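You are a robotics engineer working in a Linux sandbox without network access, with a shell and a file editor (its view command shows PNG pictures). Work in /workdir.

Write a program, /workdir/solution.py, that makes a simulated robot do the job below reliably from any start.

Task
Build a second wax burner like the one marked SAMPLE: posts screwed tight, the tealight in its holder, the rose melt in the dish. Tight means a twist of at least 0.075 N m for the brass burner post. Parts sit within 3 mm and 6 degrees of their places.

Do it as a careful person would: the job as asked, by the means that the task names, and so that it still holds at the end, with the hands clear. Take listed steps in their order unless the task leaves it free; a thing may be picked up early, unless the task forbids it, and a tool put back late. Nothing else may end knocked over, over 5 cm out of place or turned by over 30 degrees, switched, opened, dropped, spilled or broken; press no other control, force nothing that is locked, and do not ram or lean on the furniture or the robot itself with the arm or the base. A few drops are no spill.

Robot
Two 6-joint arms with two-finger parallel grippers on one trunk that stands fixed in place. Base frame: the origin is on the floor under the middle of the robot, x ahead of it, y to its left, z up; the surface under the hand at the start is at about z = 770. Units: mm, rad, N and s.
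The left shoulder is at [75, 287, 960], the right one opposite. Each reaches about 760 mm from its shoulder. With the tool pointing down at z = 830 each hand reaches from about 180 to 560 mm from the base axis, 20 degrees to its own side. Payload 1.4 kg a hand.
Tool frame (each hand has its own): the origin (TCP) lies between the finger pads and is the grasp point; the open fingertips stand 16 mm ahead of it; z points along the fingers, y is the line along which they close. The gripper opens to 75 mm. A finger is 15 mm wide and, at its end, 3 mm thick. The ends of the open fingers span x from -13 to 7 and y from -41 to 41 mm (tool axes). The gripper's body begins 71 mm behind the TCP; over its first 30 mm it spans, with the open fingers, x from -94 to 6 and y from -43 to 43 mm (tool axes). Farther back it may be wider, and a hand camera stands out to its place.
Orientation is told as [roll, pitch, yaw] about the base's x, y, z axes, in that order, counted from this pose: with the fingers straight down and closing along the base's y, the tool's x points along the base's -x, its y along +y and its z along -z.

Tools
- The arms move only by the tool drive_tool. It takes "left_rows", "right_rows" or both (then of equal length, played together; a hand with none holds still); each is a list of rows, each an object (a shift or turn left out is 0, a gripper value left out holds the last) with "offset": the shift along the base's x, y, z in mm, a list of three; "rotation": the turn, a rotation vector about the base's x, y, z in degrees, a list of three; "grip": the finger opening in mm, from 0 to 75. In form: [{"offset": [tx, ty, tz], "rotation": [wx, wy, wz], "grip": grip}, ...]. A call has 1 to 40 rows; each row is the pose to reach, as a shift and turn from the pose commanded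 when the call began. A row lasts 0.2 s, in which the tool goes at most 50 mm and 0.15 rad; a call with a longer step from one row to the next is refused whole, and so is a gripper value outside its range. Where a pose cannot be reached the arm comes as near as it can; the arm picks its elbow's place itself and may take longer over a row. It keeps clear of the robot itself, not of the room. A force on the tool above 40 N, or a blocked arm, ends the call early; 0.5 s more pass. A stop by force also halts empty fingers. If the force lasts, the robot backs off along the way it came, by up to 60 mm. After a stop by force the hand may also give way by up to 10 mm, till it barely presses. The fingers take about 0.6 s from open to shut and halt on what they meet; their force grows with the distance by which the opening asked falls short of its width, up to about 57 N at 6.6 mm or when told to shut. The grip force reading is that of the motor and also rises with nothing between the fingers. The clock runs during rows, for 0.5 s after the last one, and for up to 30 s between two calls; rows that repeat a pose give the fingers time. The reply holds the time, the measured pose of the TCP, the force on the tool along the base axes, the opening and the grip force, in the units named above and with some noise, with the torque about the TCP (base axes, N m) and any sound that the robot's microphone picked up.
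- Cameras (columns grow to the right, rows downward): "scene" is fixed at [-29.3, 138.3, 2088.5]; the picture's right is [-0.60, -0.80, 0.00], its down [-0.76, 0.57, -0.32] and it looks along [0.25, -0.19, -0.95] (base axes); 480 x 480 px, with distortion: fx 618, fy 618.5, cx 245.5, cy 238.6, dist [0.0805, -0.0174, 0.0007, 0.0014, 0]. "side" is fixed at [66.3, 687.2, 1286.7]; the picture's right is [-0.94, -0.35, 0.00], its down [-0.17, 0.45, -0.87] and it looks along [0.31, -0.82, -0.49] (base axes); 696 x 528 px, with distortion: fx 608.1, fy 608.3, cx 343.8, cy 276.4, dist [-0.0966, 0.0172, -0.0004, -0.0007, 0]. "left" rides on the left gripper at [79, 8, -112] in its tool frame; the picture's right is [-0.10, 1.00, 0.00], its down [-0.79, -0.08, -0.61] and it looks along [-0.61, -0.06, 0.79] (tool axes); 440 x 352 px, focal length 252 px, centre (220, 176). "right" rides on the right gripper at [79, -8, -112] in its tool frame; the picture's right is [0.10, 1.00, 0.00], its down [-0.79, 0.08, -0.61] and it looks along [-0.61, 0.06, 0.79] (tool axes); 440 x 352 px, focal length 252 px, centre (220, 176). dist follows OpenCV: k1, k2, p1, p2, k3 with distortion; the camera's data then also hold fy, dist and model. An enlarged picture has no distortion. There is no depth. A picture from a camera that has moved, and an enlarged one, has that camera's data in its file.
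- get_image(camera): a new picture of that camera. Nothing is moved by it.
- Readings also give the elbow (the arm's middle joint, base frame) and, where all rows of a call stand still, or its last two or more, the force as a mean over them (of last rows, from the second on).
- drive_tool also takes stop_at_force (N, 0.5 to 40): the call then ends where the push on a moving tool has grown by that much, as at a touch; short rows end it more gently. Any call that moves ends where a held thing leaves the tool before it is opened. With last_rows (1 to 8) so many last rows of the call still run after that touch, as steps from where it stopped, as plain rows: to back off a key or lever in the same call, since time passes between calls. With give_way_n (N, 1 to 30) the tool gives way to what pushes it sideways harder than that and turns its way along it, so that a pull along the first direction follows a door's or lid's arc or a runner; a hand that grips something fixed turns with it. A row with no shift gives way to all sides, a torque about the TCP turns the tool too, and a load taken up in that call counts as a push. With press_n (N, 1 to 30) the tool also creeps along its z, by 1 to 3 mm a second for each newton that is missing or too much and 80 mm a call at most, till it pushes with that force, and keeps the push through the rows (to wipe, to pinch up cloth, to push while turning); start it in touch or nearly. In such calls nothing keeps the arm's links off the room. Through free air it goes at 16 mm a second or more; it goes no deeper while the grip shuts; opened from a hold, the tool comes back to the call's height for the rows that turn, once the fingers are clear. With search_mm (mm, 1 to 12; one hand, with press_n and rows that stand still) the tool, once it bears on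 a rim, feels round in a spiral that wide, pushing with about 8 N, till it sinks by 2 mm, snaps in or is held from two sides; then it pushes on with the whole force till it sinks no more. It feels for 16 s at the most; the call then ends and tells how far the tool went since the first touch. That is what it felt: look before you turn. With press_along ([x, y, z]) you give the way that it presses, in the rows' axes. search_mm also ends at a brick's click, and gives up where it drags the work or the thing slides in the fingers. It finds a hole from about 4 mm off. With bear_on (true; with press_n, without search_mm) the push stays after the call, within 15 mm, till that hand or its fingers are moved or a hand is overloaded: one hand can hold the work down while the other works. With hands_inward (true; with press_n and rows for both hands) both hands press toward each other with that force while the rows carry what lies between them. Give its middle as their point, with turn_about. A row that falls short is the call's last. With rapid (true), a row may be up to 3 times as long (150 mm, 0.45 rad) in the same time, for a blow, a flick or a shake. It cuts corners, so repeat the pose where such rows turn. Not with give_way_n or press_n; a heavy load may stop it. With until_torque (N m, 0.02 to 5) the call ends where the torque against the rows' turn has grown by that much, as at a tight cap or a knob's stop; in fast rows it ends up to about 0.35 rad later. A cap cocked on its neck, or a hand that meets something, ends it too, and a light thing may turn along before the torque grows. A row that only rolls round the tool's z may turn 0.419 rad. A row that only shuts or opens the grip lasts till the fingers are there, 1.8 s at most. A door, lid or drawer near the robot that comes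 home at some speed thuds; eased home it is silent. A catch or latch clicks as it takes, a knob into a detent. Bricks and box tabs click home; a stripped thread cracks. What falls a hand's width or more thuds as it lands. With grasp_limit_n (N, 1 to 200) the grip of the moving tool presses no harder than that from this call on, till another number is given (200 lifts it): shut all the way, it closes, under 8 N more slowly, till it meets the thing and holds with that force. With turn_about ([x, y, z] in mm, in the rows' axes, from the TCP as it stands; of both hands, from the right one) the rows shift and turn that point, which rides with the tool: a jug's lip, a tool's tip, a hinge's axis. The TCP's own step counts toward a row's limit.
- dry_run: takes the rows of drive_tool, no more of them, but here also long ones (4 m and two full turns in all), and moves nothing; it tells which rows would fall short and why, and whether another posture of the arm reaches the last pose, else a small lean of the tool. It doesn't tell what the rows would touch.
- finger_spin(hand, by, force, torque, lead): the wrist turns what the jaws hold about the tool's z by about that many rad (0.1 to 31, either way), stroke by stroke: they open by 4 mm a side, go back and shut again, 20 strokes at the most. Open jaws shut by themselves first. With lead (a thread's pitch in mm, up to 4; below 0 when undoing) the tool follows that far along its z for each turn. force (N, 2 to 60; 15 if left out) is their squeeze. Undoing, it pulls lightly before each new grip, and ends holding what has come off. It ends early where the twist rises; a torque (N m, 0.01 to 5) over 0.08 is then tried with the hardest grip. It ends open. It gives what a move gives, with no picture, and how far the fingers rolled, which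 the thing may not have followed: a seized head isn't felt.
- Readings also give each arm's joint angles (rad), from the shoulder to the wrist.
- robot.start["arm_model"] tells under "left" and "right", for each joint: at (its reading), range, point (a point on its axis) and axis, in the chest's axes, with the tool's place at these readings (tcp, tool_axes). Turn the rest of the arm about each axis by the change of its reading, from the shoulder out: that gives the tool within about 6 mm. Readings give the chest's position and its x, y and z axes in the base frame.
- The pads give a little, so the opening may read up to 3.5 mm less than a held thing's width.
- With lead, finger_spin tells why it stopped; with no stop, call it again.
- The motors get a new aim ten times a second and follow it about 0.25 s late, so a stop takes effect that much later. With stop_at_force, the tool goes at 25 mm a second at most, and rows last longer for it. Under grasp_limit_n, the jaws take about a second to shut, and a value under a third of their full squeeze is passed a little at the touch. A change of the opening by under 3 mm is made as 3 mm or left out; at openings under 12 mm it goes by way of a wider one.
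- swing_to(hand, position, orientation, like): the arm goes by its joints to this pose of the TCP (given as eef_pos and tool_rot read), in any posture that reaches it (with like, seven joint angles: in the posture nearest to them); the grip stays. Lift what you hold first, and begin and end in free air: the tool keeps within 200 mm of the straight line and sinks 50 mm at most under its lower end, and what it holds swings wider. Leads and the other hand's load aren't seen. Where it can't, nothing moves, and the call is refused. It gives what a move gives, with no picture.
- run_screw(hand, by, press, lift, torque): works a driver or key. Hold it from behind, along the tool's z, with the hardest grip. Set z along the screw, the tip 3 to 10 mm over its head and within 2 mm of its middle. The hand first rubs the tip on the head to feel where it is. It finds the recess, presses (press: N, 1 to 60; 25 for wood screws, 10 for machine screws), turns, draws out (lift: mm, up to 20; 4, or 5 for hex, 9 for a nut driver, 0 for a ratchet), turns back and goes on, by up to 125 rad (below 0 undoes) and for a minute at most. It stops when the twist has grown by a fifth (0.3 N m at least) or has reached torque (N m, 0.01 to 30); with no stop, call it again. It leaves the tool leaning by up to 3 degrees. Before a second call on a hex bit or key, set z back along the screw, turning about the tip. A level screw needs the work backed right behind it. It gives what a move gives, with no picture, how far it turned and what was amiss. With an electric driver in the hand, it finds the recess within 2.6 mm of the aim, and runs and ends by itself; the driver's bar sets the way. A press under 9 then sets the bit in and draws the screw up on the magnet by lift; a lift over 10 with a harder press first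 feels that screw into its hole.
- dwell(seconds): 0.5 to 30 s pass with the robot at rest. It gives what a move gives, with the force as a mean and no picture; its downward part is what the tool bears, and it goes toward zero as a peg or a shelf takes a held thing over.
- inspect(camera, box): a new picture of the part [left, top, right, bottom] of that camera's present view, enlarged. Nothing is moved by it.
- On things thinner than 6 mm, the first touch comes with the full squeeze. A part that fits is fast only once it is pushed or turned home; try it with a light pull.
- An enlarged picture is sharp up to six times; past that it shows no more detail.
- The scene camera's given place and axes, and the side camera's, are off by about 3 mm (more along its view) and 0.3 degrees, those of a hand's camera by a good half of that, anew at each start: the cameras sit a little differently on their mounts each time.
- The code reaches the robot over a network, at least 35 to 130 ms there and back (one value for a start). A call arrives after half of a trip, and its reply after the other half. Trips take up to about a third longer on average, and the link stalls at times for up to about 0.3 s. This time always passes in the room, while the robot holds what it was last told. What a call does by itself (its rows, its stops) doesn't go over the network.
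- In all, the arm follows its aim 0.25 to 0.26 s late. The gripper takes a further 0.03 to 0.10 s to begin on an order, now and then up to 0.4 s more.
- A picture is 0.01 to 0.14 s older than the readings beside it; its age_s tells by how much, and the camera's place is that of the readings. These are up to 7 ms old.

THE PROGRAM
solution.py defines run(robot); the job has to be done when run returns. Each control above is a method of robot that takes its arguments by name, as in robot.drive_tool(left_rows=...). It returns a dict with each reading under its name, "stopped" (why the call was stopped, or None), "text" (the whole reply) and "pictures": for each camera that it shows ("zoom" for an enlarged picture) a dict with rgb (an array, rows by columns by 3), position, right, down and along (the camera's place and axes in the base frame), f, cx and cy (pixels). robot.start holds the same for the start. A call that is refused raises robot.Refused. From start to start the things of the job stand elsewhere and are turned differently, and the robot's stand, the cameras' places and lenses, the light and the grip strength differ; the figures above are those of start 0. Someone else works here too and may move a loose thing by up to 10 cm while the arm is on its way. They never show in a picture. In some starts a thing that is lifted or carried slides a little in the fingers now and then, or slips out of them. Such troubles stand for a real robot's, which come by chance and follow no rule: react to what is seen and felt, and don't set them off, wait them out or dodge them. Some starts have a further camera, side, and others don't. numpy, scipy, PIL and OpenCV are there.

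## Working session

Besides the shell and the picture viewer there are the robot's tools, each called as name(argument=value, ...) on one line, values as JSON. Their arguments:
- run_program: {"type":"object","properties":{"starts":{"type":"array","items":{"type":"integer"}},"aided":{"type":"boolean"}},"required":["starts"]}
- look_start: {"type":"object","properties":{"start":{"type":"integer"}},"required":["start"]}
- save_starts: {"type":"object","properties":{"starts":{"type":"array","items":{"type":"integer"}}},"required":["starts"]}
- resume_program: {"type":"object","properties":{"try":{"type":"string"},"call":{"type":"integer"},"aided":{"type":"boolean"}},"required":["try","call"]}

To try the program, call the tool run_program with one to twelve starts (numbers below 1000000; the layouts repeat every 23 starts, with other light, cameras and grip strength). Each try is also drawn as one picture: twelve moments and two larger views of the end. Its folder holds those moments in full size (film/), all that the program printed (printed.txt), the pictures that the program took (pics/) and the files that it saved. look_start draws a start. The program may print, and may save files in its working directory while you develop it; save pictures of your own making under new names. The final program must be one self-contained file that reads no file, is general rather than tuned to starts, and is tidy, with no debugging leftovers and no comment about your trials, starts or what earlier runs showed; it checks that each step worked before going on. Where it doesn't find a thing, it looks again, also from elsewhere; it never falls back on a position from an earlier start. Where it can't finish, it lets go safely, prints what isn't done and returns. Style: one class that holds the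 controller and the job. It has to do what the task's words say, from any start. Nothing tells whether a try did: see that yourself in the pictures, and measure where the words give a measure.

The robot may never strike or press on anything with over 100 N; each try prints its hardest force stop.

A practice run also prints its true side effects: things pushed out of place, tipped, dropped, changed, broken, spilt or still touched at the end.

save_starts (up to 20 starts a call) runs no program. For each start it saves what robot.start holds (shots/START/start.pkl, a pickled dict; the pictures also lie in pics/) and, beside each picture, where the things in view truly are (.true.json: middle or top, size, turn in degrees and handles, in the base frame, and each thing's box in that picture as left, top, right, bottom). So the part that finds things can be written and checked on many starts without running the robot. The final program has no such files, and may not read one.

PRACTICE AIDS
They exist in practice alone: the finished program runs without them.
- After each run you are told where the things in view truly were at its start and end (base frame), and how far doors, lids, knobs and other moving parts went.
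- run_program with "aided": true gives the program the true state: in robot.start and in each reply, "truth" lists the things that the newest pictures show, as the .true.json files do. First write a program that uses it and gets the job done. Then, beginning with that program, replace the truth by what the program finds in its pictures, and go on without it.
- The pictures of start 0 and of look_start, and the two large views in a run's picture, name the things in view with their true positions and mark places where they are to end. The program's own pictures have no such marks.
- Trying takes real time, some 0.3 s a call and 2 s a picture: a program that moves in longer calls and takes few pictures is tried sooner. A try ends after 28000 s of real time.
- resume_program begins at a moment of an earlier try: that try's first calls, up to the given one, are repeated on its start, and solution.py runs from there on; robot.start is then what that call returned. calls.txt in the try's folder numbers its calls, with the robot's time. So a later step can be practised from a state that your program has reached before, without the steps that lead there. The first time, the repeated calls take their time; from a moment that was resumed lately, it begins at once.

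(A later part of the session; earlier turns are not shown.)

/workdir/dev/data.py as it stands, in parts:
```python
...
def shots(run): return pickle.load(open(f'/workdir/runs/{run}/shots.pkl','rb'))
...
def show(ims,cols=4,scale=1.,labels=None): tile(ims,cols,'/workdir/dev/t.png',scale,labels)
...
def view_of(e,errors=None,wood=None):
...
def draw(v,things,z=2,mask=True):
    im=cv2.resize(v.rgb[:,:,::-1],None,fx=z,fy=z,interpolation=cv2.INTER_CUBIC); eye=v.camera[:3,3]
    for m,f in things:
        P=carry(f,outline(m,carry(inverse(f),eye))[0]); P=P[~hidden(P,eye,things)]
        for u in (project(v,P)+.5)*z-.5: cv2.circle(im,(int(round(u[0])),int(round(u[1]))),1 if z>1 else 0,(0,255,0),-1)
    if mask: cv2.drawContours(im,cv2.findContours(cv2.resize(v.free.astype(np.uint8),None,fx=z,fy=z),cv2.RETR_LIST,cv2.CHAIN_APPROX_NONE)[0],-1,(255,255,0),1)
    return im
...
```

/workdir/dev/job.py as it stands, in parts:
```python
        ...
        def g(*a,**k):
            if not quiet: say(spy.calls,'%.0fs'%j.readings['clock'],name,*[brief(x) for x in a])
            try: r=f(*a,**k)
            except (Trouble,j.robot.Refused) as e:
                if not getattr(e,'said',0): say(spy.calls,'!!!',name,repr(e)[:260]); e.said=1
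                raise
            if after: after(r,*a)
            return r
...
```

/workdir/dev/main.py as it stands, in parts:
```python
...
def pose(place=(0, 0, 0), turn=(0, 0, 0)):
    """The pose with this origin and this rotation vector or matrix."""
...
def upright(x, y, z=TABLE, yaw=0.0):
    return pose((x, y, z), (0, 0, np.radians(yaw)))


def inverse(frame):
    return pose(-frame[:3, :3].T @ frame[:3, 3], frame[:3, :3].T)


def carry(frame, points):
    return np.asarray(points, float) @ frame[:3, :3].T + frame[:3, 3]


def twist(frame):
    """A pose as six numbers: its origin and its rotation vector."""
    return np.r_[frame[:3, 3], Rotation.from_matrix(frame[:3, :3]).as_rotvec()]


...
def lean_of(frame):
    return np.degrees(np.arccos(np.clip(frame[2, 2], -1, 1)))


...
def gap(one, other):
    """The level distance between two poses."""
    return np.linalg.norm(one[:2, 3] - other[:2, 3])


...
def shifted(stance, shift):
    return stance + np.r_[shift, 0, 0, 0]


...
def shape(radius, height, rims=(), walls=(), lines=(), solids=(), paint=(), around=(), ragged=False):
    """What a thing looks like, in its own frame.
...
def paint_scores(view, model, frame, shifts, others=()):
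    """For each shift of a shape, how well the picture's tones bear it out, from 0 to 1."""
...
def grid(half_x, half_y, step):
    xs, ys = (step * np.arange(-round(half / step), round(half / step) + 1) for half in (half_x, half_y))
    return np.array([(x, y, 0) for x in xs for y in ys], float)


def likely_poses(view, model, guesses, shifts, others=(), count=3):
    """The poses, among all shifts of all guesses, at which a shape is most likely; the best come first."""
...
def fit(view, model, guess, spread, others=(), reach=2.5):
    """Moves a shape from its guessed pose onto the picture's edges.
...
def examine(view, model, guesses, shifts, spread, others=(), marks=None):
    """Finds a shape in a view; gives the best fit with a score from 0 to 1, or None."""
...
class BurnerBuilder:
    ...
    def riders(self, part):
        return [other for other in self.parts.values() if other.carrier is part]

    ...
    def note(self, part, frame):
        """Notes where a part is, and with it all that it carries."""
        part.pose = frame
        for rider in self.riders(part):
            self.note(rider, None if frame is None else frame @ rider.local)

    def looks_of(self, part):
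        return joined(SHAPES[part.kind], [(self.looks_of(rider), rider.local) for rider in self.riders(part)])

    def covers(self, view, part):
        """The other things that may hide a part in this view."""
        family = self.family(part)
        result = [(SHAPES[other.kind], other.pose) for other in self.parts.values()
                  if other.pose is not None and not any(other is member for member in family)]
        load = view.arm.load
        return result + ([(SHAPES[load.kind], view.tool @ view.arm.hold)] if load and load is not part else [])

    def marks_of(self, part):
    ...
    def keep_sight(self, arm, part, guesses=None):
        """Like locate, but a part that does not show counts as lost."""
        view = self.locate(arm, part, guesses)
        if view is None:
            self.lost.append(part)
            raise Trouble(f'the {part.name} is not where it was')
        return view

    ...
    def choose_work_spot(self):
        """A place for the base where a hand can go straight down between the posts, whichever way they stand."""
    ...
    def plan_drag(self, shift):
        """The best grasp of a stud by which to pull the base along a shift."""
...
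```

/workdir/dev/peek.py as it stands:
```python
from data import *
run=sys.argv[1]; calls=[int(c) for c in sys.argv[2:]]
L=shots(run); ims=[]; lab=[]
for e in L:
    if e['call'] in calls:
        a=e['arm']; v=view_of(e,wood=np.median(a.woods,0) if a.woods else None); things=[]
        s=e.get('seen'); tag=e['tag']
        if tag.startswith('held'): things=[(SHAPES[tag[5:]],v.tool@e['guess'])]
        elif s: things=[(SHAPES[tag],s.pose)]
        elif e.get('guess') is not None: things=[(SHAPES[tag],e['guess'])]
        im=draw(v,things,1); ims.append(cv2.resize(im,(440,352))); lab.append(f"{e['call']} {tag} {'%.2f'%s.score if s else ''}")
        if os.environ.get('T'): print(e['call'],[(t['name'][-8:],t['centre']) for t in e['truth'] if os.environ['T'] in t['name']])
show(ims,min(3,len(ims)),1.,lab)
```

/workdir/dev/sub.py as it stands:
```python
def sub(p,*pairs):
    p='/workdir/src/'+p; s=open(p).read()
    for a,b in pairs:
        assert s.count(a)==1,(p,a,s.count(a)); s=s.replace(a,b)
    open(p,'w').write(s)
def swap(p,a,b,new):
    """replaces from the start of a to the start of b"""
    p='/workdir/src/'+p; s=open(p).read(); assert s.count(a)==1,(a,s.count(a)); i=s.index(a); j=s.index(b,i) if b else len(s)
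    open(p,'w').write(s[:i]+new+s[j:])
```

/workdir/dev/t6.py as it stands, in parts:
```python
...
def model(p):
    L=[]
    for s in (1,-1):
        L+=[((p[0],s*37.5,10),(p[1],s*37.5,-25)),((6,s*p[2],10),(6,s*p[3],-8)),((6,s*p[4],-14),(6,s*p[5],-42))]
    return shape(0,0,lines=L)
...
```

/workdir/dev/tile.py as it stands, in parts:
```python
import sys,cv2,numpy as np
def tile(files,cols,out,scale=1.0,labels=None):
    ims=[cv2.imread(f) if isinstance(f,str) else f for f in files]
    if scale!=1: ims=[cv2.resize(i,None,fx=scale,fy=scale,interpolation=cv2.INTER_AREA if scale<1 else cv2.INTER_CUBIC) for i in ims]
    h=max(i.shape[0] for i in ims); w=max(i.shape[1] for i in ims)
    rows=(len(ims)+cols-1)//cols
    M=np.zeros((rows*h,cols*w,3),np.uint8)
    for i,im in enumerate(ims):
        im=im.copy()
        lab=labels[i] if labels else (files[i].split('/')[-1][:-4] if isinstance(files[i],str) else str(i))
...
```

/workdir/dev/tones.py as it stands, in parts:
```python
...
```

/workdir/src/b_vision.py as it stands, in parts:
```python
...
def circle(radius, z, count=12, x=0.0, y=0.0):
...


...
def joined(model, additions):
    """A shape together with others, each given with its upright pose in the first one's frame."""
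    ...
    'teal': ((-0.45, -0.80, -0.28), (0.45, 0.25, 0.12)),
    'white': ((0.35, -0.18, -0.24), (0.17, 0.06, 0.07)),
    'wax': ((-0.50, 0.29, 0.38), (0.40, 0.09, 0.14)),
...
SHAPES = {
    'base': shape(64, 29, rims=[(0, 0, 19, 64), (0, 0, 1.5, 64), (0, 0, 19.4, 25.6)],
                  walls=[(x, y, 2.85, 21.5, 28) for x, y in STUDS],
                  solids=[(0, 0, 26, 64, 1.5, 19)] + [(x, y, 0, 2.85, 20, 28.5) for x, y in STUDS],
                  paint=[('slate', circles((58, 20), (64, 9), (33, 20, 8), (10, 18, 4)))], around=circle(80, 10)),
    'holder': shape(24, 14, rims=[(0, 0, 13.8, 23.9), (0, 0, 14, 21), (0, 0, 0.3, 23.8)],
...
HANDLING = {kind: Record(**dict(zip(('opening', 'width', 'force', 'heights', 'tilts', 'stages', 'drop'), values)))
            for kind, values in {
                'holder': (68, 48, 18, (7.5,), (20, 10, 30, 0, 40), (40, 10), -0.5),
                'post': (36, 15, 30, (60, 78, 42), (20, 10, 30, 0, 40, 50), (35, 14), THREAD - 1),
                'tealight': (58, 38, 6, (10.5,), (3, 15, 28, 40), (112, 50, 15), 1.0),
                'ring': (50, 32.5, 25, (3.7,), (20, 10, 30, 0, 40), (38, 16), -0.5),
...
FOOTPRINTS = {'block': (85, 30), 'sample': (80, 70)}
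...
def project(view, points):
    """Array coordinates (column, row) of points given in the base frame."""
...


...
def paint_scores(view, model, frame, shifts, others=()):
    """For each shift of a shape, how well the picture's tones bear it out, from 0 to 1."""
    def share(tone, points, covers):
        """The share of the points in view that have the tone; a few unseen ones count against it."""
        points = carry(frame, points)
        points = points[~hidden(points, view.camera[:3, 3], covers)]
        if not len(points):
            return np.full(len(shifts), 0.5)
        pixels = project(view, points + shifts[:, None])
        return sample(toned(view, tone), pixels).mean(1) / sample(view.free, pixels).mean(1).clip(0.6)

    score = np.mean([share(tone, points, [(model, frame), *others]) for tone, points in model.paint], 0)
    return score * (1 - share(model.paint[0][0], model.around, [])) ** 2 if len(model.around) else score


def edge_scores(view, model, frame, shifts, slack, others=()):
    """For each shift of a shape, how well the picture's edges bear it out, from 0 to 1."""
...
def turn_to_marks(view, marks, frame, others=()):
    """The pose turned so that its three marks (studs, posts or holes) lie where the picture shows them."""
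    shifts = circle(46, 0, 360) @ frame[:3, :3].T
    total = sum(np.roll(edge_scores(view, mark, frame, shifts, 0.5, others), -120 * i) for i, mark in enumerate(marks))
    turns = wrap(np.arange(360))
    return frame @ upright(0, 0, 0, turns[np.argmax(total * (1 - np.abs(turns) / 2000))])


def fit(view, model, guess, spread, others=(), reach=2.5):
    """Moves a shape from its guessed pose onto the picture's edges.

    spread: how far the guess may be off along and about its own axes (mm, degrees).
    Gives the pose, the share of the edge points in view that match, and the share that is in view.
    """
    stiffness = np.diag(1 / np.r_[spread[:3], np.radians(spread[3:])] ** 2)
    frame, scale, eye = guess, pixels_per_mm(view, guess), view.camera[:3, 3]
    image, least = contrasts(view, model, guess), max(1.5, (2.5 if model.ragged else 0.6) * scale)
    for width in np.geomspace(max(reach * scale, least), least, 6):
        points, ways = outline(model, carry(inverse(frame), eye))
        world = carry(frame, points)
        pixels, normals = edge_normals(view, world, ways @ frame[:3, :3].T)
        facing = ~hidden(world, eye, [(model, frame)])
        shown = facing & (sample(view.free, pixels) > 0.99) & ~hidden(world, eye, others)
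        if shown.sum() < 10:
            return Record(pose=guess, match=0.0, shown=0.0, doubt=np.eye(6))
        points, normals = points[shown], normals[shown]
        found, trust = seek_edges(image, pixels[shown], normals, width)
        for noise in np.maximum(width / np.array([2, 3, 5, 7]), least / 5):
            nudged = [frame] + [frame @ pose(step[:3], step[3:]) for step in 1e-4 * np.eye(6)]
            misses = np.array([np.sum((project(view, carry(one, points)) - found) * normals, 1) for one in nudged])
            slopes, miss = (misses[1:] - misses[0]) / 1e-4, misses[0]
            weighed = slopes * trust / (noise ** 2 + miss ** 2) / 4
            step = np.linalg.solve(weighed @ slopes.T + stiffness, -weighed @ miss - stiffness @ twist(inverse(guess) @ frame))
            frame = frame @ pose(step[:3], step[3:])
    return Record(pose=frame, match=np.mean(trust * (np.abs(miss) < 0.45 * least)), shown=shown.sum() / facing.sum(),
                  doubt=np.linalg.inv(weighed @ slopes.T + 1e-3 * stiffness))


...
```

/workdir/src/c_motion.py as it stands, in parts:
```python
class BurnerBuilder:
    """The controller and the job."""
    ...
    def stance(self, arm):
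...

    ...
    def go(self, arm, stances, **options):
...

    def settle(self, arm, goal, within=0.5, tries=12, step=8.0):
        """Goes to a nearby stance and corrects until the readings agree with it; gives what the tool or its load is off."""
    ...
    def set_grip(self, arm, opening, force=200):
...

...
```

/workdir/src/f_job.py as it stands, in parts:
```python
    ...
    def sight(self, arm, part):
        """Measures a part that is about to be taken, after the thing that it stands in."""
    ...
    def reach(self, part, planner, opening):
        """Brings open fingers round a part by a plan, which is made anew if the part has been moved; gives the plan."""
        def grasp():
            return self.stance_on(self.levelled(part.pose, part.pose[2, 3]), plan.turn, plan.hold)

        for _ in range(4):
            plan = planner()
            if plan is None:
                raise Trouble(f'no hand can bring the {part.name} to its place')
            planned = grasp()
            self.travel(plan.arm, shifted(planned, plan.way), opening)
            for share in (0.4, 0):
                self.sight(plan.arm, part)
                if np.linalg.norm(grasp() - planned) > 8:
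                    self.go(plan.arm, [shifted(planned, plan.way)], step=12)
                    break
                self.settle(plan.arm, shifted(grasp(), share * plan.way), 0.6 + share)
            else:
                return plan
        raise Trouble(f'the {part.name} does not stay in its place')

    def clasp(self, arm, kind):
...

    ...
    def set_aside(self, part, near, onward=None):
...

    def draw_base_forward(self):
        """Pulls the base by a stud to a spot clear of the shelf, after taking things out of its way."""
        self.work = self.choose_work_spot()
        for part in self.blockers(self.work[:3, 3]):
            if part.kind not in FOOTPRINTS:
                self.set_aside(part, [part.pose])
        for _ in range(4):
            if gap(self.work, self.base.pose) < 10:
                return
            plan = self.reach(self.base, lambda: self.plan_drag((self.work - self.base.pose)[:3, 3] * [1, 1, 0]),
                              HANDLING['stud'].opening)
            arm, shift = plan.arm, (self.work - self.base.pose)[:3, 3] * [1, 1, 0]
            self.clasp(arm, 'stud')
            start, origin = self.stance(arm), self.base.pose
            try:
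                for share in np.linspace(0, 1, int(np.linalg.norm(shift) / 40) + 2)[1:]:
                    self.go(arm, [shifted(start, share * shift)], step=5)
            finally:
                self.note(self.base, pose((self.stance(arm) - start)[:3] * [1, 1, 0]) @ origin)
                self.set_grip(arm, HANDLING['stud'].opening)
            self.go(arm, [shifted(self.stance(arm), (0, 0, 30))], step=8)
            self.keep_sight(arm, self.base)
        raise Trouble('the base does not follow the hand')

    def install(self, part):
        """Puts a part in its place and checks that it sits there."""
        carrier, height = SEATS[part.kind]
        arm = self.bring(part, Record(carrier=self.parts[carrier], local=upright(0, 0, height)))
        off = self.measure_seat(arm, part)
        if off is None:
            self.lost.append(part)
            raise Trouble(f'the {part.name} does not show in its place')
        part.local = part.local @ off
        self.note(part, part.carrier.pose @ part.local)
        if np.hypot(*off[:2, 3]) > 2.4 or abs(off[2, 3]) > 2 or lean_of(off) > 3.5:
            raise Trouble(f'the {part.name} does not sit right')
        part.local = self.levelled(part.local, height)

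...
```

```bash
cd /workdir/dev && python3 - <<'EOF'
from sub import *
sub('b_vision.py',("'white': ((0.35, -0.18, -0.24), (0.17, 0.06, 0.07))","'white': ((0.15, -0.18, -0.23), (0.30, 0.06, 0.07))"),
("share(model.paint[0][0], model.around, [])","share(model.paint[0][0], model.around, [(model, frame)])"))
swap('f_job.py','    def draw_base_forward','    def install','''    def draw_base_forward(self):
        """Pulls the base by a stud to a spot clear of the shelf, after taking things out of its way."""
        for _ in range(8):
            self.work = self.choose_work_spot()
            blockers = [part for part in self.blockers(self.work[:3, 3]) if part.kind not in FOOTPRINTS]
            if blockers:
                self.set_aside(blockers[0], [blockers[0].pose])
            elif gap(self.work, self.base.pose) > 12:
                self.drag()
            else:
                return

    def drag(self):
        origin = self.base.pose
        plan = self.reach(self.base, lambda: self.plan_drag((self.work - self.base.pose)[:3, 3] * [1, 1, 0]), HANDLING['stud'].opening)
        arm, shift = plan.arm, (self.work - self.base.pose)[:3, 3] * [1, 1, 0]
        if gap(origin, self.base.pose) < 8:
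            self.clasp(arm, 'stud')
            start, origin = self.stance(arm), self.base.pose
            try:
                for share in np.linspace(0, 1, int(np.linalg.norm(shift) / 40) + 2)[1:]:
                    self.go(arm, [shifted(start, share * shift)], step=5)
                self.settle(arm, shifted(start, shift), 4, 2, 5)
            finally:
                self.note(self.base, pose((self.stance(arm) - start)[:3] * [1, 1, 0]) @ origin)
                self.set_grip(arm, HANDLING['stud'].opening)
        self.go(arm, [shifted(self.stance(arm), (0, 0, 30))], step=8)
        self.keep_sight(arm, self.base)

''')
sub('f_job.py',('''            for share in (0.4, 0):
                self.sight(plan.arm, part)
                if np.linalg.norm(grasp() - planned) > 8:
                    self.go(plan.arm, [shifted(planned, plan.way)], step=12)
                    break
                self.settle(plan.arm, shifted(grasp(), share * plan.way), 0.6 + share)
            else:
''','''            for share in (0.4, 0):
                self.sight(plan.arm, part)
                if np.linalg.norm(grasp() - planned) > 8:
                    self.go(plan.arm, [shifted(planned, plan.way)], step=12)
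                    break
                self.settle(plan.arm, shifted(grasp(), share * plan.way), 0.7 + share)
            else:
'''))
EOF
./mk job; python3 tones.py 020_start22 017_start22 | grep -A1 -v '^ ' | cut -c1-150
```

```text
1552 solution.py
base 96 ((-0.55, -0.2, -0.29), (0.28, 0.06, 0.08)) 
    [-0.89 -0.21 -0.31  0.63] [-0.83 -0.2  -0.3   0.84] [-0.69 -0.18 -0.28  0.89] [-0.41 -0.18 -0.28  0.98] [-0.28 -0.17 -0.27  0.99]
dish 3 ((-0.45, -0.8, -0.28), (0.45, 0.25, 0.12)) 
    [-0.4  -0.68 -0.26  0.47] [-0.37 -0.66 -0.26  0.48] [-0.24 -0.57 -0.25  0.52] [-0.15 -0.57 -0.25  0.74] [-0.12 -0.57 -0.25  0.79]
holder 5 ((-0.45, -0.8, -0.28), (0.45, 0.25, 0.12)) 
    [-0.6  -0.73 -0.27  0.49] [-0.58 -0.72 -0.27  0.5 ] [-0.38 -0.64 -0.26  0.67] [-0.08 -0.62 -0.25  0.76] [-0.05 -0.61 -0.24  0.77]
tealight 11 ((0.15, -0.18, -0.23), (0.3, 0.06, 0.07)) 
    [-0.31 -0.22 -0.25  0.6 ] [-0.21 -0.19 -0.25  0.77] [ 0.26 -0.16 -0.22  0.97] [ 0.44 -0.13 -0.18  0.98] [ 0.5  -0.13 -0.18  0.99]
ring 3 ((0.05, 0.02, 0.09), (0.25, 0.05, 0.06)) 
    [-0.07  0.03  0.1   0.95] [-0.07  0.03  0.1   0.96] [-0.06  0.03  0.11  0.96] [-0.06  0.03  0.11  0.97] [-0.06  0.03  0.11  0.97]
rose 3 ((-0.5, 0.29, 0.38), (0.4, 0.09, 0.14)) 
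    [-0.85  0.28  0.33  0.4 ] [-0.85  0.3   0.35  0.41] [-0.81  0.35  0.44  0.46] [-0.44  0.35  0.44  0.69] [-0.34  0.35  0.44  0.74]
held holder 3 ((-0.45, -0.8, -0.28), (0.45, 0.25, 0.12)) 
    [-0.72 -0.56 -0.24  0.4 ] [-0.71 -0.55 -0.24  0.4 ] [-0.66 -0.55 -0.23  0.41] [-0.52 -0.51 -0.21  0.44] [-0.49 -0.5  -0.21  0.44]
```

run_program(starts=[22], aided=true)

```text
start 22: the program ran to its end; ended at 1246 s after 719 calls; force stops 0; side effects: none; picture: runs/021_start22/film.png
truly, at the start (base frame, mm): slate burner base middle [409.0, 25.0, 784.0], turned -89.0 degrees; tealight holder middle [330.0, -137.0, 777.0], turned 51.0 degrees; tealight middle [302.0, -26.0, 778.0], turned -57.0 degrees; wooden burner ring middle [407.0, -271.0, 776.0], turned -110.0 degrees; melting dish middle [465.0, -132.0, 782.0], turned 86.0 degrees; wax rose melt middle [364.0, 219.0, 787.0], turned -137.0 degrees; brass burner post middle [447.0, 268.0, 824.0], turned -88.0 degrees; brass burner post middle [448.0, 213.0, 824.0], turned -88.0 degrees; brass burner post middle [450.0, 158.0, 824.0], turned -88.0 degrees; post block middle [448.0, 213.0, 781.0], turned -88.0 degrees; small candle box middle [618.0, 90.0, 1147.0], turned -92.0 degrees; small candle box middle [628.0, 370.0, 1147.0], turned -90.0 degrees; sample wax burner middle [632.0, -180.0, 846.0], turned -90.0 degrees
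truly, at the end (base frame, mm): slate burner base middle [329.0, 312.0, 794.0], turned -43.0 degrees; tealight holder middle [329.0, 314.0, 802.0], turned 106.0 degrees; tealight middle [349.0, 263.0, 778.0], turned 65.0 degrees; wooden burner ring middle [407.0, -271.0, 776.0], turned -110.0 degrees; melting dish middle [465.0, -132.0, 782.0], turned 86.0 degrees; wax rose melt middle [396.0, 251.0, 787.0], turned -127.0 degrees; brass burner post middle [359.0, 354.0, 842.0], turned -84.0 degrees; brass burner post middle [282.0, 332.0, 846.0], turned 50.0 degrees; brass burner post middle [449.0, 159.0, 824.0], turned -86.0 degrees; six-petal silicone mould middle [628.0, -350.0, 1119.0], turned 90.0 degrees; measuring jug middle [414.0, -533.0, 830.0], turned 70.0 degrees; sample wax burner middle [632.0, -180.0, 846.0], turned -90.0 degrees; post block middle [446.0, 213.0, 781.0], turned -86.0 degrees; top hutch drawer middle [427.0, -250.0, 604.0], slid to 0.0 (shut 0.0, open 368.0); small candle box middle [628.0, 370.0, 1147.0], turned -90.0 degrees; small candle box middle [618.0, 280.0, 1147.0], turned -85.0 degrees
truly, parts that move: top hutch drawer slides from 0 (shut) to 368 (open) mm: 0 at the start, 0 to 0 on the way, 0 at the end; left hutch door turns from 0 (shut) to 108 (open) degrees: 0 at the start, 0 to 0 on the way, 0 at the end; middle hutch drawer slides from 0 (shut) to 368 (open) mm: 0 at the start, 0 to 0 on the way, 0 at the end
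```

```bash
cd /workdir && dev/lg runs/021_start22 | sed 's/array//g' | grep -v '^ *[.~] ' | cut -c1-170 | tail -n +8 | head -120
```

```text
77 126s set_aside tealight 
77 126s pick tealight seat:[311.55 298.09]
 plan left [301. -27. 796. -60. 3. -0.] [ 0. 0. 48.] 32 
 clasp 84 tealight 37.1
 h 87 tealight [-0.1 -0.2 21.8] ax [-0.09 -0. -1. ] m0.95 lean 2.9 [ 1.2 -1.3 1.4] open 37.1
87 142s put left seat:[311.55 298.09]
 h 90 tealight [-0.2 -0.3 22.1] ax [-0.09 0. -1. ] m0.95 lean 0.6 [ 0.2 -1.9 -0.4] open 37.1
 h 96 tealight [-0.2 -0.3 22.1] ax [-0.09 0. -1. ] m0.93 lean 0.0 [ 0.1 -1. 0.1] open 37.1
 plan left [382. 66. 808. -39. 30. -0.] [ 0. 0. 48.] 47 
 clasp 116 stud 4.9
122 195s calibrate 
 cal True [ 0. 0.5 1.1 0.1 0.7 0.6 5. -2.7 0.6 -0.2 -1.2] [-0.4 0.6 0.4 -0.8 1.2 -1.2 -1.4 -1.2 -0.6 0.1 -1.1]
156 263s install holder
156 263s pick holder seat:base
 plan left [ 330. -134. 793. -60. 20. 0.] [ 0. 0. 48.] 32 
 clasp 171 holder 47.0
 h 174 holder [ 5.1 -0.1 21.3] ax [-0.35 -0. -0.94] m0.78 lean 0.6 [2.1 0.4 1. ] open 47.0
174 296s put left seat:base
 h 179 holder [ 5.4 -0.1 20.9] ax [-0.35 0. -0.94] m0.84 lean 0.2 [0.9 0.9 1.2] open 47.0
 h 185 holder [ 5.3 -0.1 20.9] ax [-0.35 -0. -0.94] m0.90 lean 0.2 [-0.3 0.4 1.5] open 47.0
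 s 209 holder (([ 0.3, 0.5, -0.1]), 0.3) m0.75
209 344s mount_post 
209 344s pick post 3 seat:base
 plan left [446. 267. 836. -8. 30. -0.] [ 0. 0. 80.] 30 
 clasp 217 post 14.2
 h 221 post 3 [28.4 -0.2 53.9] ax [-0.48 -0. -0.88] m0.80 lean 0.5 [ 0.3 -2. -1.6] open 14.2
221 364s put left seat:base
 h 225 post 3 [28.2 -0.3 54.3] ax [-0.48 -0. -0.88] m0.83 lean 0.6 [ 0.5 -1.6 -1.8] open 14.2
 h 236 post 3 [28.3 -0.3 54. ] ax [-0.48 -0. -0.88] m0.80 lean 0.4 [ 1. -0.7 -1.9] open 14.2
259 419s screw post 3
 plan left [413. 58. 866. 33. 12. -0.] [ 0. 0. 48.] 34 140
 s 267 post 3 (([ 0.1, -0.1, 1.7]), 0.5) m0.83
 clasp 270 post 14.2
 s 274 post 3 (([ 0.1, -0. , 1.7]), 0.2) m0.83
 clasp 282 post 14.2
 s 286 post 3 (([ 0.1, -0.1, 1. ]), 0.3) m0.85
 clasp 290 post 13.9
 s 301 post 3 (([ 0.1, -0.1, 0.4]), 0.1) m0.78
 clasp 304 post 14.2
 s 315 post 3 (([ 0.1, -0.2, 0.2]), 0.3) m0.84
 clasp 320 post 14.2
 s 331 post 3 (([ 0.1, -0.3, -0.2]), 0.3) m0.86
 clasp 334 post 14.2
 s 345 post 3 (([ 0.1, -0.2, 0.1]), 0.3) m0.81
 clasp 353 post 14.2
 s 364 post 3 (([ 0.1, -0.2, -0.5]), 0.2) m0.79
 clasp 369 post 14.2
 s 380 post 3 (([ 0.1, -0.2, -0.7]), 0.2) m0.83
 clasp 383 post 13.9
 s 394 post 3 (([ 0.1, -0.3, -1.2]), 0.4) m0.81
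 clasp 398 post 14.2
 s 409 post 3 (([ 0.1, -0.2, -1.4]), 0.4) m0.76
 clasp 417 post 14.2
 s 424 post 3 (([-0. , 0. , -2.3]), 0.5) m0.86
424 748s mount_post 
424 748s pick post 2 seat:base
 plan left [448. 213. 835. -7. 30. 0.] [ 0. 0. 80.] 30 
 clasp 433 post 14.2
 h 437 post 2 [29.1 -1. 53.3] ax [-0.49 0.01 -0.87] m0.80 lean 0.6 [ 0.4 -2.5 -1.6] open 14.2
437 770s put left seat:base
 h 443 post 2 [28.9 -1. 53.5] ax [-0.49 0.01 -0.87] m0.88 lean 0.2 [ 1.5 -1.6 -1.5] open 14.2
 h 450 post 2 [28.8 -0.9 53.7] ax [-0.49 0. -0.87] m0.81 lean 0.7 [ 2. -1.4 -1.6] open 14.2
463 806s screw post 2
 plan left [349. 115. 866. 33. 12. 0.] [ 0. 0. 48.] 34 140
 s 472 post 2 (([-0.1, 0.1, 1.5]), 0.9) m0.74
 clasp 474 post 14.2
 s 478 post 2 (([-0. , 0.1, 1.2]), 1.0) m0.79
 clasp 481 post 14.2
490 !!! screw Trouble(the base is not where it was)
490 862s search 
547 !!! search Trouble(not found: base)
547 963s search 
603 !!! search Trouble(not found: base)
603 1056s search 
661 !!! search Trouble(not found: base)
661 1146s search 
719 !!! search Trouble(not found: base)
Traceback (most recent call last):
 File "solution.py", line 1550, in run
 try: j.build(); say(END,j.readings[clock])
 ~~~~~~~^^
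 File "solution.py", line 1478, in build
 self.persist(self.mount_post, stud)
 ~~~~~~~~~~~~^^^^^^^^^^^^^^^^^^^^^^^
 File "solution.py", line 1523, in g
 try: r=f(*a,**k)
 ~^^^^^^^^
 File "solution.py", line 1452, in persist
 self.take_stock()
 ~~~~~~~~~~~~~~~^^
 File "solution.py", line 1523, in g
 try: r=f(*a,**k)
 ~^^^^^^^^
 File "solution.py", line 1469, in take_stock
 self.search([part], around)
 ~~~~~~~~~~~^^^^^^^^^^^^^^^^
 File "solution.py", line 1523, in g
 try: r=f(*a,**k)
 ~^^^^^^^^
 File "solution.py", line 922, in search
 raise Trouble(not found: + , .join(missing))
<run_path>.Trouble: not found: base
```

View /workdir/runs/021_start22/film.png

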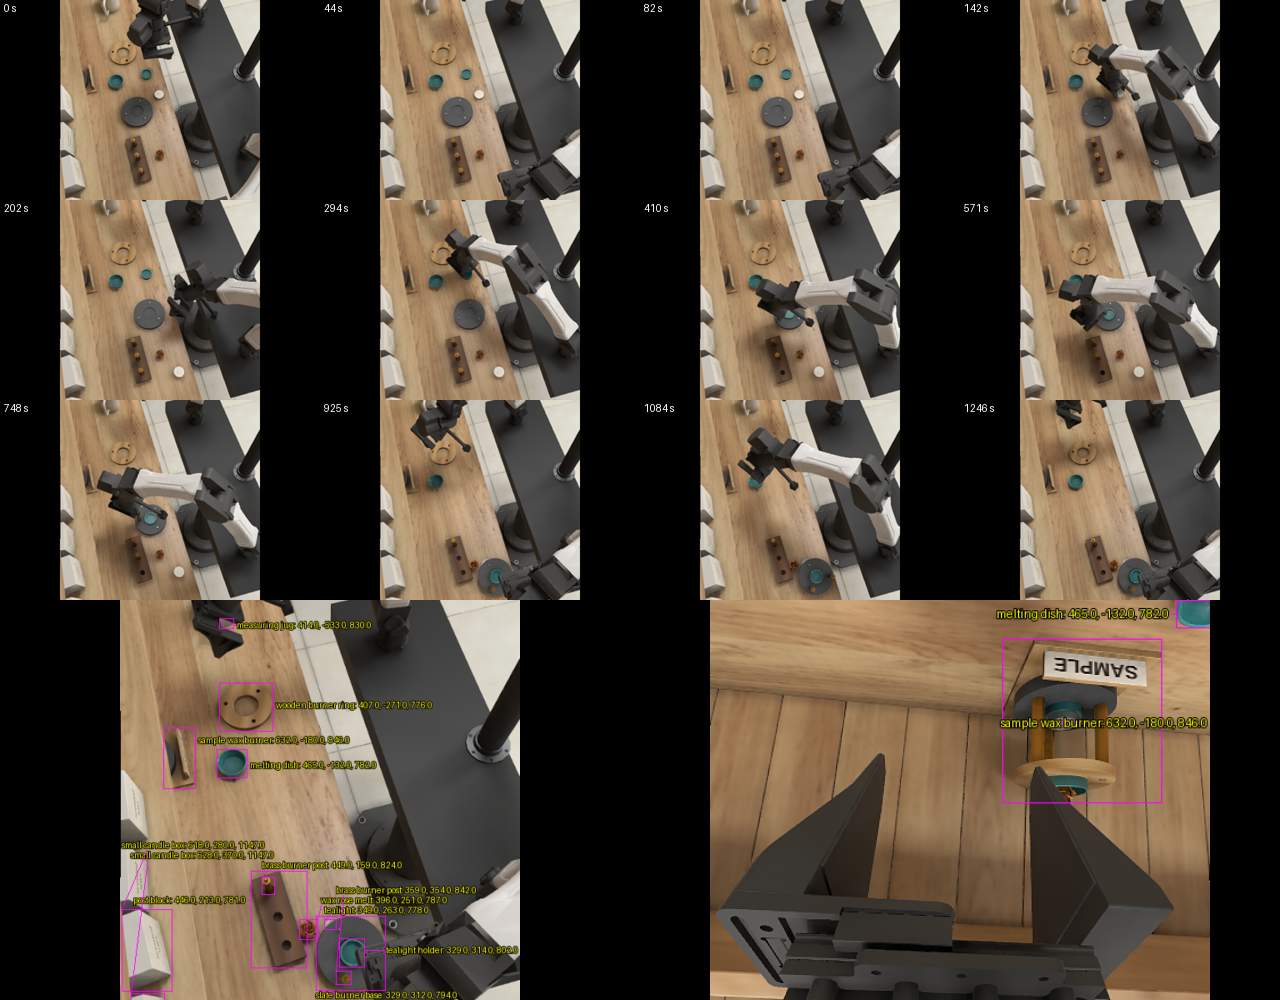

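```bash
cd /workdir && dev/lg runs/021_start22 | sed 's/array//g' | awk '/clasp 398/,/490 !!!/' | cut -c1-120 | grep -v '~' | tail -42; cd dev; python3 peek.py 021_start22 221 424 483 485 487 488 489 490
```

```text
 clasp 398 post 14.2
 . 400 l base 0.80 0.80 0.56 [ 1.4 -0.5 1. ] 11.9
 . 402 l base 0.81 0.81 0.68 [ 0.4 -0. 0.7] 9.0
 . 404 l base 0.64 0.64 0.77 [1.1 0.4 1. ] 13.0
 . 406 l base 0.71 0.71 0.86 [ 2.3 2.1 -0.7] 15.9
 . 409 l base 0.73 0.73 0.61 [ 2. -0.2 0.5] 14.6
 s 409 post 3 (([ 0.1, -0.2, -1.4]), 0.4) m0.76
 clasp 417 post 14.2
 . 419 l base 0.82 0.82 0.55 [ 1.2 -0.6 0.7] 12.5
 . 421 l base 0.82 0.82 0.57 [0.8 0.7 0.3] -9.9
 . 424 l base 0.77 0.77 0.64 [0.9 0.4 0.8] -9.7
 s 424 post 3 (([-0. , 0. , -2.3]), 0.5) m0.86
424 748s mount_post 
424 748s pick post 2 seat:base
 . 426 l block 0.79 0.79 0.79 [-0.5 0.5 -1.2] 93.2
 . 429 l block 0.83 0.83 0.94 [-0.3 0.2 -1.2] 93.3
 plan left [448. 213. 835. -7. 30. 0.] [ 0. 0. 80.] 30 
 clasp 433 post 14.2
 h 437 post 2 [29.1 -1. 53.3] ax [-0.49 0.01 -0.87] m0.80 lean 0.6 [ 0.4 -2.5 -1.6] open 14.2
437 770s put left seat:base
 . 442 l base 0.80 0.80 0.67 [0.3 0.1 0.7] -7.7
 h 443 post 2 [28.9 -1. 53.5] ax [-0.49 0.01 -0.87] m0.88 lean 0.2 [ 1.5 -1.6 -1.5] open 14.2
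 . 449 l base 0.81 0.81 0.63 [0.3 0.6 0.7] -7.6
 h 450 post 2 [28.8 -0.9 53.7] ax [-0.49 0. -0.87] m0.81 lean 0.7 [ 2. -1.4 -1.6] open 14.2
463 806s screw post 2
 . 466 l base 0.76 0.76 0.86 [ 1.3 -0.1 0.5] -7.6
 . 469 l base 0.83 0.83 0.88 [ 1.3 -0.3 0.7] -7.5
 plan left [349. 115. 866. 33. 12. 0.] [ 0. 0. 48.] 34 140
 . 472 l base 0.77 0.77 0.89 [ 1.3 -0.6 0.7] -7.3
 s 472 post 2 (([-0.1, 0.1, 1.5]), 0.9) m0.74
 clasp 474 post 14.2
 . 478 l base 0.78 0.78 0.89 [ 1.2 -1.2 0.6] -7.9
 s 478 post 2 (([-0. , 0.1, 1.2]), 1.0) m0.79
 clasp 481 post 14.2
 . 483 l base 0.76 0.76 0.75 [ 0.5 -1.3 -0.3] -8.6
 . 485 l base 0.74 0.74 0.71 [ 0.7 -0.8 0.9] -6.9
 . 487 l base 0.67 0.67 0.69 [1.2 0.3 0.9] -6.7
 . 489 l base None None None
 . 490 l base None None None
490 !!! screw Trouble(the base is not where it was)
```

View /workdir/dev/t.png

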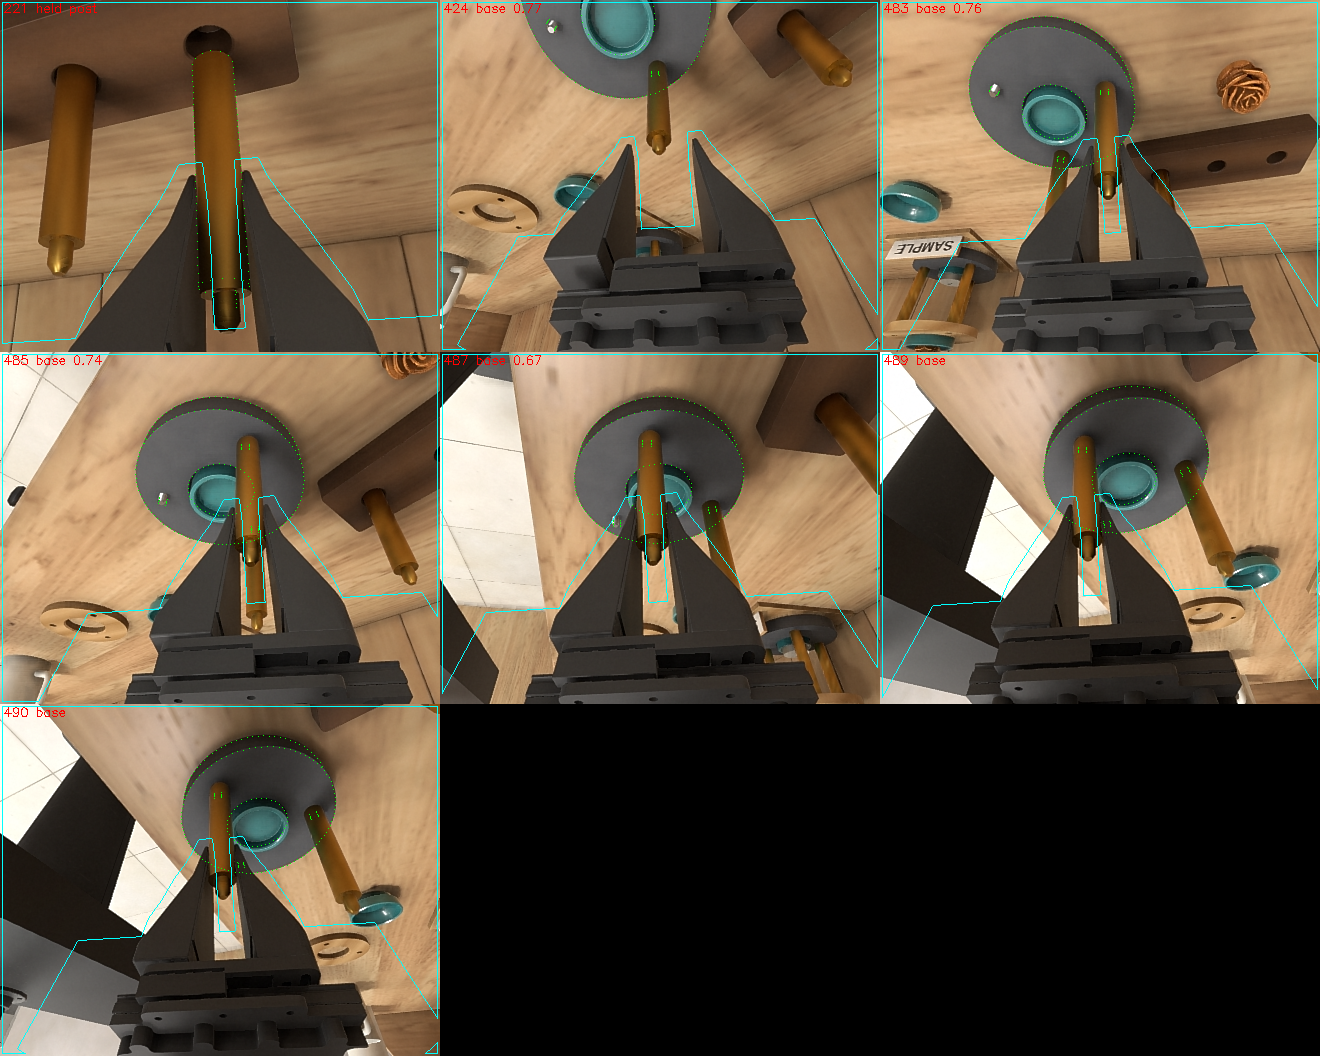

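```bash
cd /workdir/dev && cat >> data.py <<'EOF'
def replay(e):
    """a builder and a view as they were at a shot"""
    j=BurnerBuilder.__new__(BurnerBuilder); j.parts={n:Record(**vars(p)) for n,p in e['parts'].items()}
    for p in j.parts.values(): p.carrier=p.carrier and j.parts[p.carrier]
    j.base=j.parts['base']; a=e['arm']; v=view_of(e,wood=np.median(a.woods,0) if a.woods else None); v.arm.load=v.arm.load and j.parts[v.arm.load]
    return j,v
def shot(L,c): return [e for e in L if e['call']==c][0]
EOF
cat > t.py <<'EOF'
from data import *
L=shots('021_start22'); ims=[]
for c in (487,489):
    j,v=replay(shot(L,c)); m=j.looks_of(j.base); g=j.base.pose
    for tone,pts in m.paint: print(tone,paint_scores(v,shape(0,0,solids=m.solids,paint=[(tone,pts)]),g,np.zeros((1,3))),end=' ')
    print(paint_scores(v,m,g,np.zeros((1,3))))
    axis=g@j.parts['post 2'].local; G=[axis @ upright(0, 0, 0, -turn) @ inverse(j.parts['post 2'].local) for turn in range(0, 41, 8)]
    for f in likely_poses(v,m,G,grid(9,9,3.1),j.covers(v,j.base)): print('  likely',twist(inverse(g)@f))
    s=examine(v,m,G,grid(9,9,3.1),(4,4,1.5,.3,.3,2),j.covers(v,j.base),j.marks_of(j.base)); print(s.score,s.match,s.shown,twist(inverse(g)@s.pose))
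    f=fit(v,m,g,(4,4,1.5,.3,.3,2),j.covers(v,j.base)); print(f.match,twist(inverse(g)@f.pose))
    ims+=[draw(v,[(m,s.pose)])[:460,200:700],draw(v,[(m,f.pose)])[:460,200:700]]
show(ims,2)
EOF
python3 t.py; cat dims.py | head -50
```

```text
slate [0.71] teal [0.78] brass [0.76] brass [0.15] [0.59]
  likely [ 4.19 -8.86  0.    0.    0.    0.  ]
0.66534585 0.66534585 0.6995073891625616 [ 0.42  1.22 -0.04  0.   -0.    0.  ]
0.6577861 [ 0.42  1.19 -0.03  0.   -0.    0.01]
slate [0.67] teal [0.84] brass [0.41] brass [0.54] [0.61]
  likely [ 0.72 -6.16  0.01  0.   -0.    0.  ]
0.3833908 0.4680835 0.7351598173515982 [ 0.17  0.26 -0.93  0.01 -0.02 -1.77]
0.5408702 [ 0.44  0.79 -0.02  0.   -0.    0.  ]
from data import *
def refine(model,items,spread,free,rounds=3,others=None):
    """items: [view,pose]; free: list of ('rims',i,col); joint linear solve with poses marginalised"""
    for it in range(rounds):
        A=np.zeros((len(free),)*2); b=np.zeros(len(free)); ms=[]
        for item in items:
            v=item[0]; oth=item[2] if len(item)>2 else ()
            f=fit(v,model,item[1],spread,oth,reach=1.2); F=f.pose; ms.append(f.match); eye=v.camera[:3,3]; le=carry(inverse(F),eye)
            P,W=outline(model,le); world=carry(F,P); px,n=edge_normals(v,world,W@F[:3,:3].T)
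            ok=~hidden(world,eye,[(model,F),*oth])&(sample(v.free,px)>.99); sc=pixels_per_mm(v,F)
            if ok.sum()<10: continue
            found,trust=seek_edges(contrasts(v,model,F),px[ok],n[ok],max(2,.9*sc)); res=lambda P,F:np.sum((project(v,carry(F,P[ok]))-found)*n[ok],1)/sc
            r=res(P,F); J=[(res(P,F@pose(s[:3],s[3:]))-r)/1e-4 for s in 1e-4*np.eye(6)]
            for grp,idx,col in free:
                L=getattr(model,grp); old=list(L)
                for i in np.atleast_1d(idx): t=list(L[i]); t[col]+=1e-4; L[i]=tuple(t)
                P2=outline(model,le)[0]; L[:]=old; J.append((res(P2,F)-r)/1e-4 if len(P2)==len(P) else 0*r)
            J=np.array(J); w=trust/(.2**2+r**2)/4; H=(J*w)@J.T; g=(J*w)@r
            H[:6,:6]+=np.diag(1/np.r_[spread[:3],np.radians(spread[3:])]**2); K=np.linalg.solve(H[:6,:6],H[:6,6:])
            A+=H[6:,6:]-H[6:,:6]@K; b+=g[6:]-K.T@g[:6]
        d=-np.linalg.solve(A+np.eye(len(free))*2,b)*1.3
        for (grp,idx,col),x in zip(free,d):
            L=getattr(model,grp)
            for i in np.atleast_1d(idx): t=list(L[i]); t[col]+=x; L[i]=tuple(t)
        print('match %.3f'%np.mean(ms),np.array([getattr(model,g)[np.atleast_1d(i)[0]][c] for g,i,c in free]))
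if __name__=='__main__':
    S=pickle.load(open('seen.pkl','rb')); items=[]; cache={}
    for s in S[::2]:
        L=cache.setdefault(s['run'],None) or shots(s['run']); cache[s['run']]=L
        v=view_of(L[s['i']]); items.append([v,v.camera@s['seen']])
    m=SHAPES['base']; m.solids[0]=(0,0,26,63.7,1.5,18.8)
    refine(m,items,(5,5,5,2,2,2),[('rims',1,2),('rims',1,3),('rims',2,2),('rims',2,3),('walls',[0,1,2],2)],5)
```

View /workdir/dev/t.png

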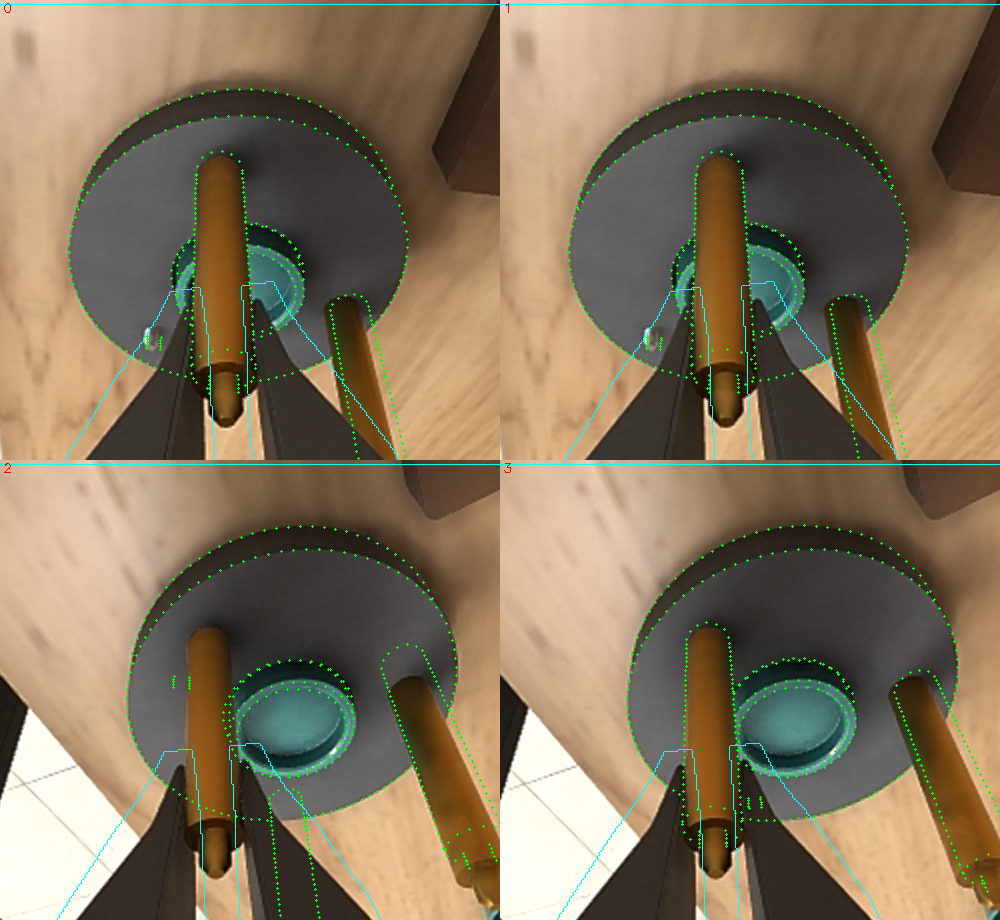

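```bash
cd /workdir/dev && python3 - <<'EOF'
from sub import *
swap('b_vision.py','    shifts = circle(46, 0, 360)','def fit(','''    shifts = circle(46, 0, 360) @ frame[:3, :3].T
    total = sum(np.roll(paint_scores(view, mark, frame, shifts, others) / 2 if mark.paint else 0 * shifts[:, 0], -120 * i)
                + np.roll(edge_scores(view, mark, frame, shifts, 0.5, others), -120 * i) for i, mark in enumerate(marks))
    turns = np.arange(-60, 61)
    return frame @ upright(0, 0, 0, turns[np.argmax(total[turns] * (1 - np.abs(turns) / 2000))])


''')
EOF
./mk job; cat > t.py <<'EOF'
from dims import *
L=shots('021_start22'); ims=[]; items=[]
for c in (424,442,449,466,469,472,478):
    j,v=replay(shot(L,c)); p=j.parts['post 3']; s=fit(v,joined(SHAPES['base'],[(SHAPES['holder'],j.parts['holder'].local)]),shot(L,c)['seen'].pose,(4,4,3,1,1,.01),[(SHAPES['post'],q.pose) for q in j.riders(j.base) if q.kind=='post']).pose
    P=s@p.local; items.append([v,P]); f=fit(v,SHAPES['post'],P,(.3,.3,3,1,1,.01),[(SHAPES['base'],s)],4); print(c,twist(inverse(P)@f.pose),f.match,f.shown,lean_of(s),s[2,3])
    if c in (424,442,472):
        im=draw(v,[(SHAPES['post'],P)],5,False); u=(project(v,carry(P,(0,0,50)))*5).astype(int); ims.append(cv2.getRectSubPix(im,(400,700),tuple(map(float,u))))
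show(ims,3)
EOF
python3 t.py
```

```text
1553 solution.py
424 [-0.02 -0.   -2.32 -0.   -0.01 -0.  ] 0.86185795 0.9148936170212766 0.33714491238164385 770.5245831479905
442 [-0.23 -0.36 -1.23  0.02 -0.01  0.  ] 0.32039464 0.5483870967741935 0.11160794157273266 770.2149398809619
449 [-0.13 -0.27 -0.41  0.02 -0.01 -0.  ] 0.28192157 0.46236559139784944 0.06604743539840216 770.2124718827107
466 [ 0.06  0.13 -2.05 -0.01  0.   -0.  ] 0.84421754 0.9148936170212766 0.3499367577705864 770.1651922812875
469 [ 0.07  0.07 -1.81 -0.01  0.01 -0.  ] 0.84279484 0.9148936170212766 0.32322132945007653 770.2650874452858
472 [ 0.02 -0.06 -1.55 -0.01  0.01 -0.  ] 0.8361226 1.0 0.3247505784949937 770.2499723836528
478 [ 0.04 -0.04 -1.54 -0.01  0.01 -0.  ] 0.8007107 0.9787234042553191 0.36693985237231774 770.135865992732
```

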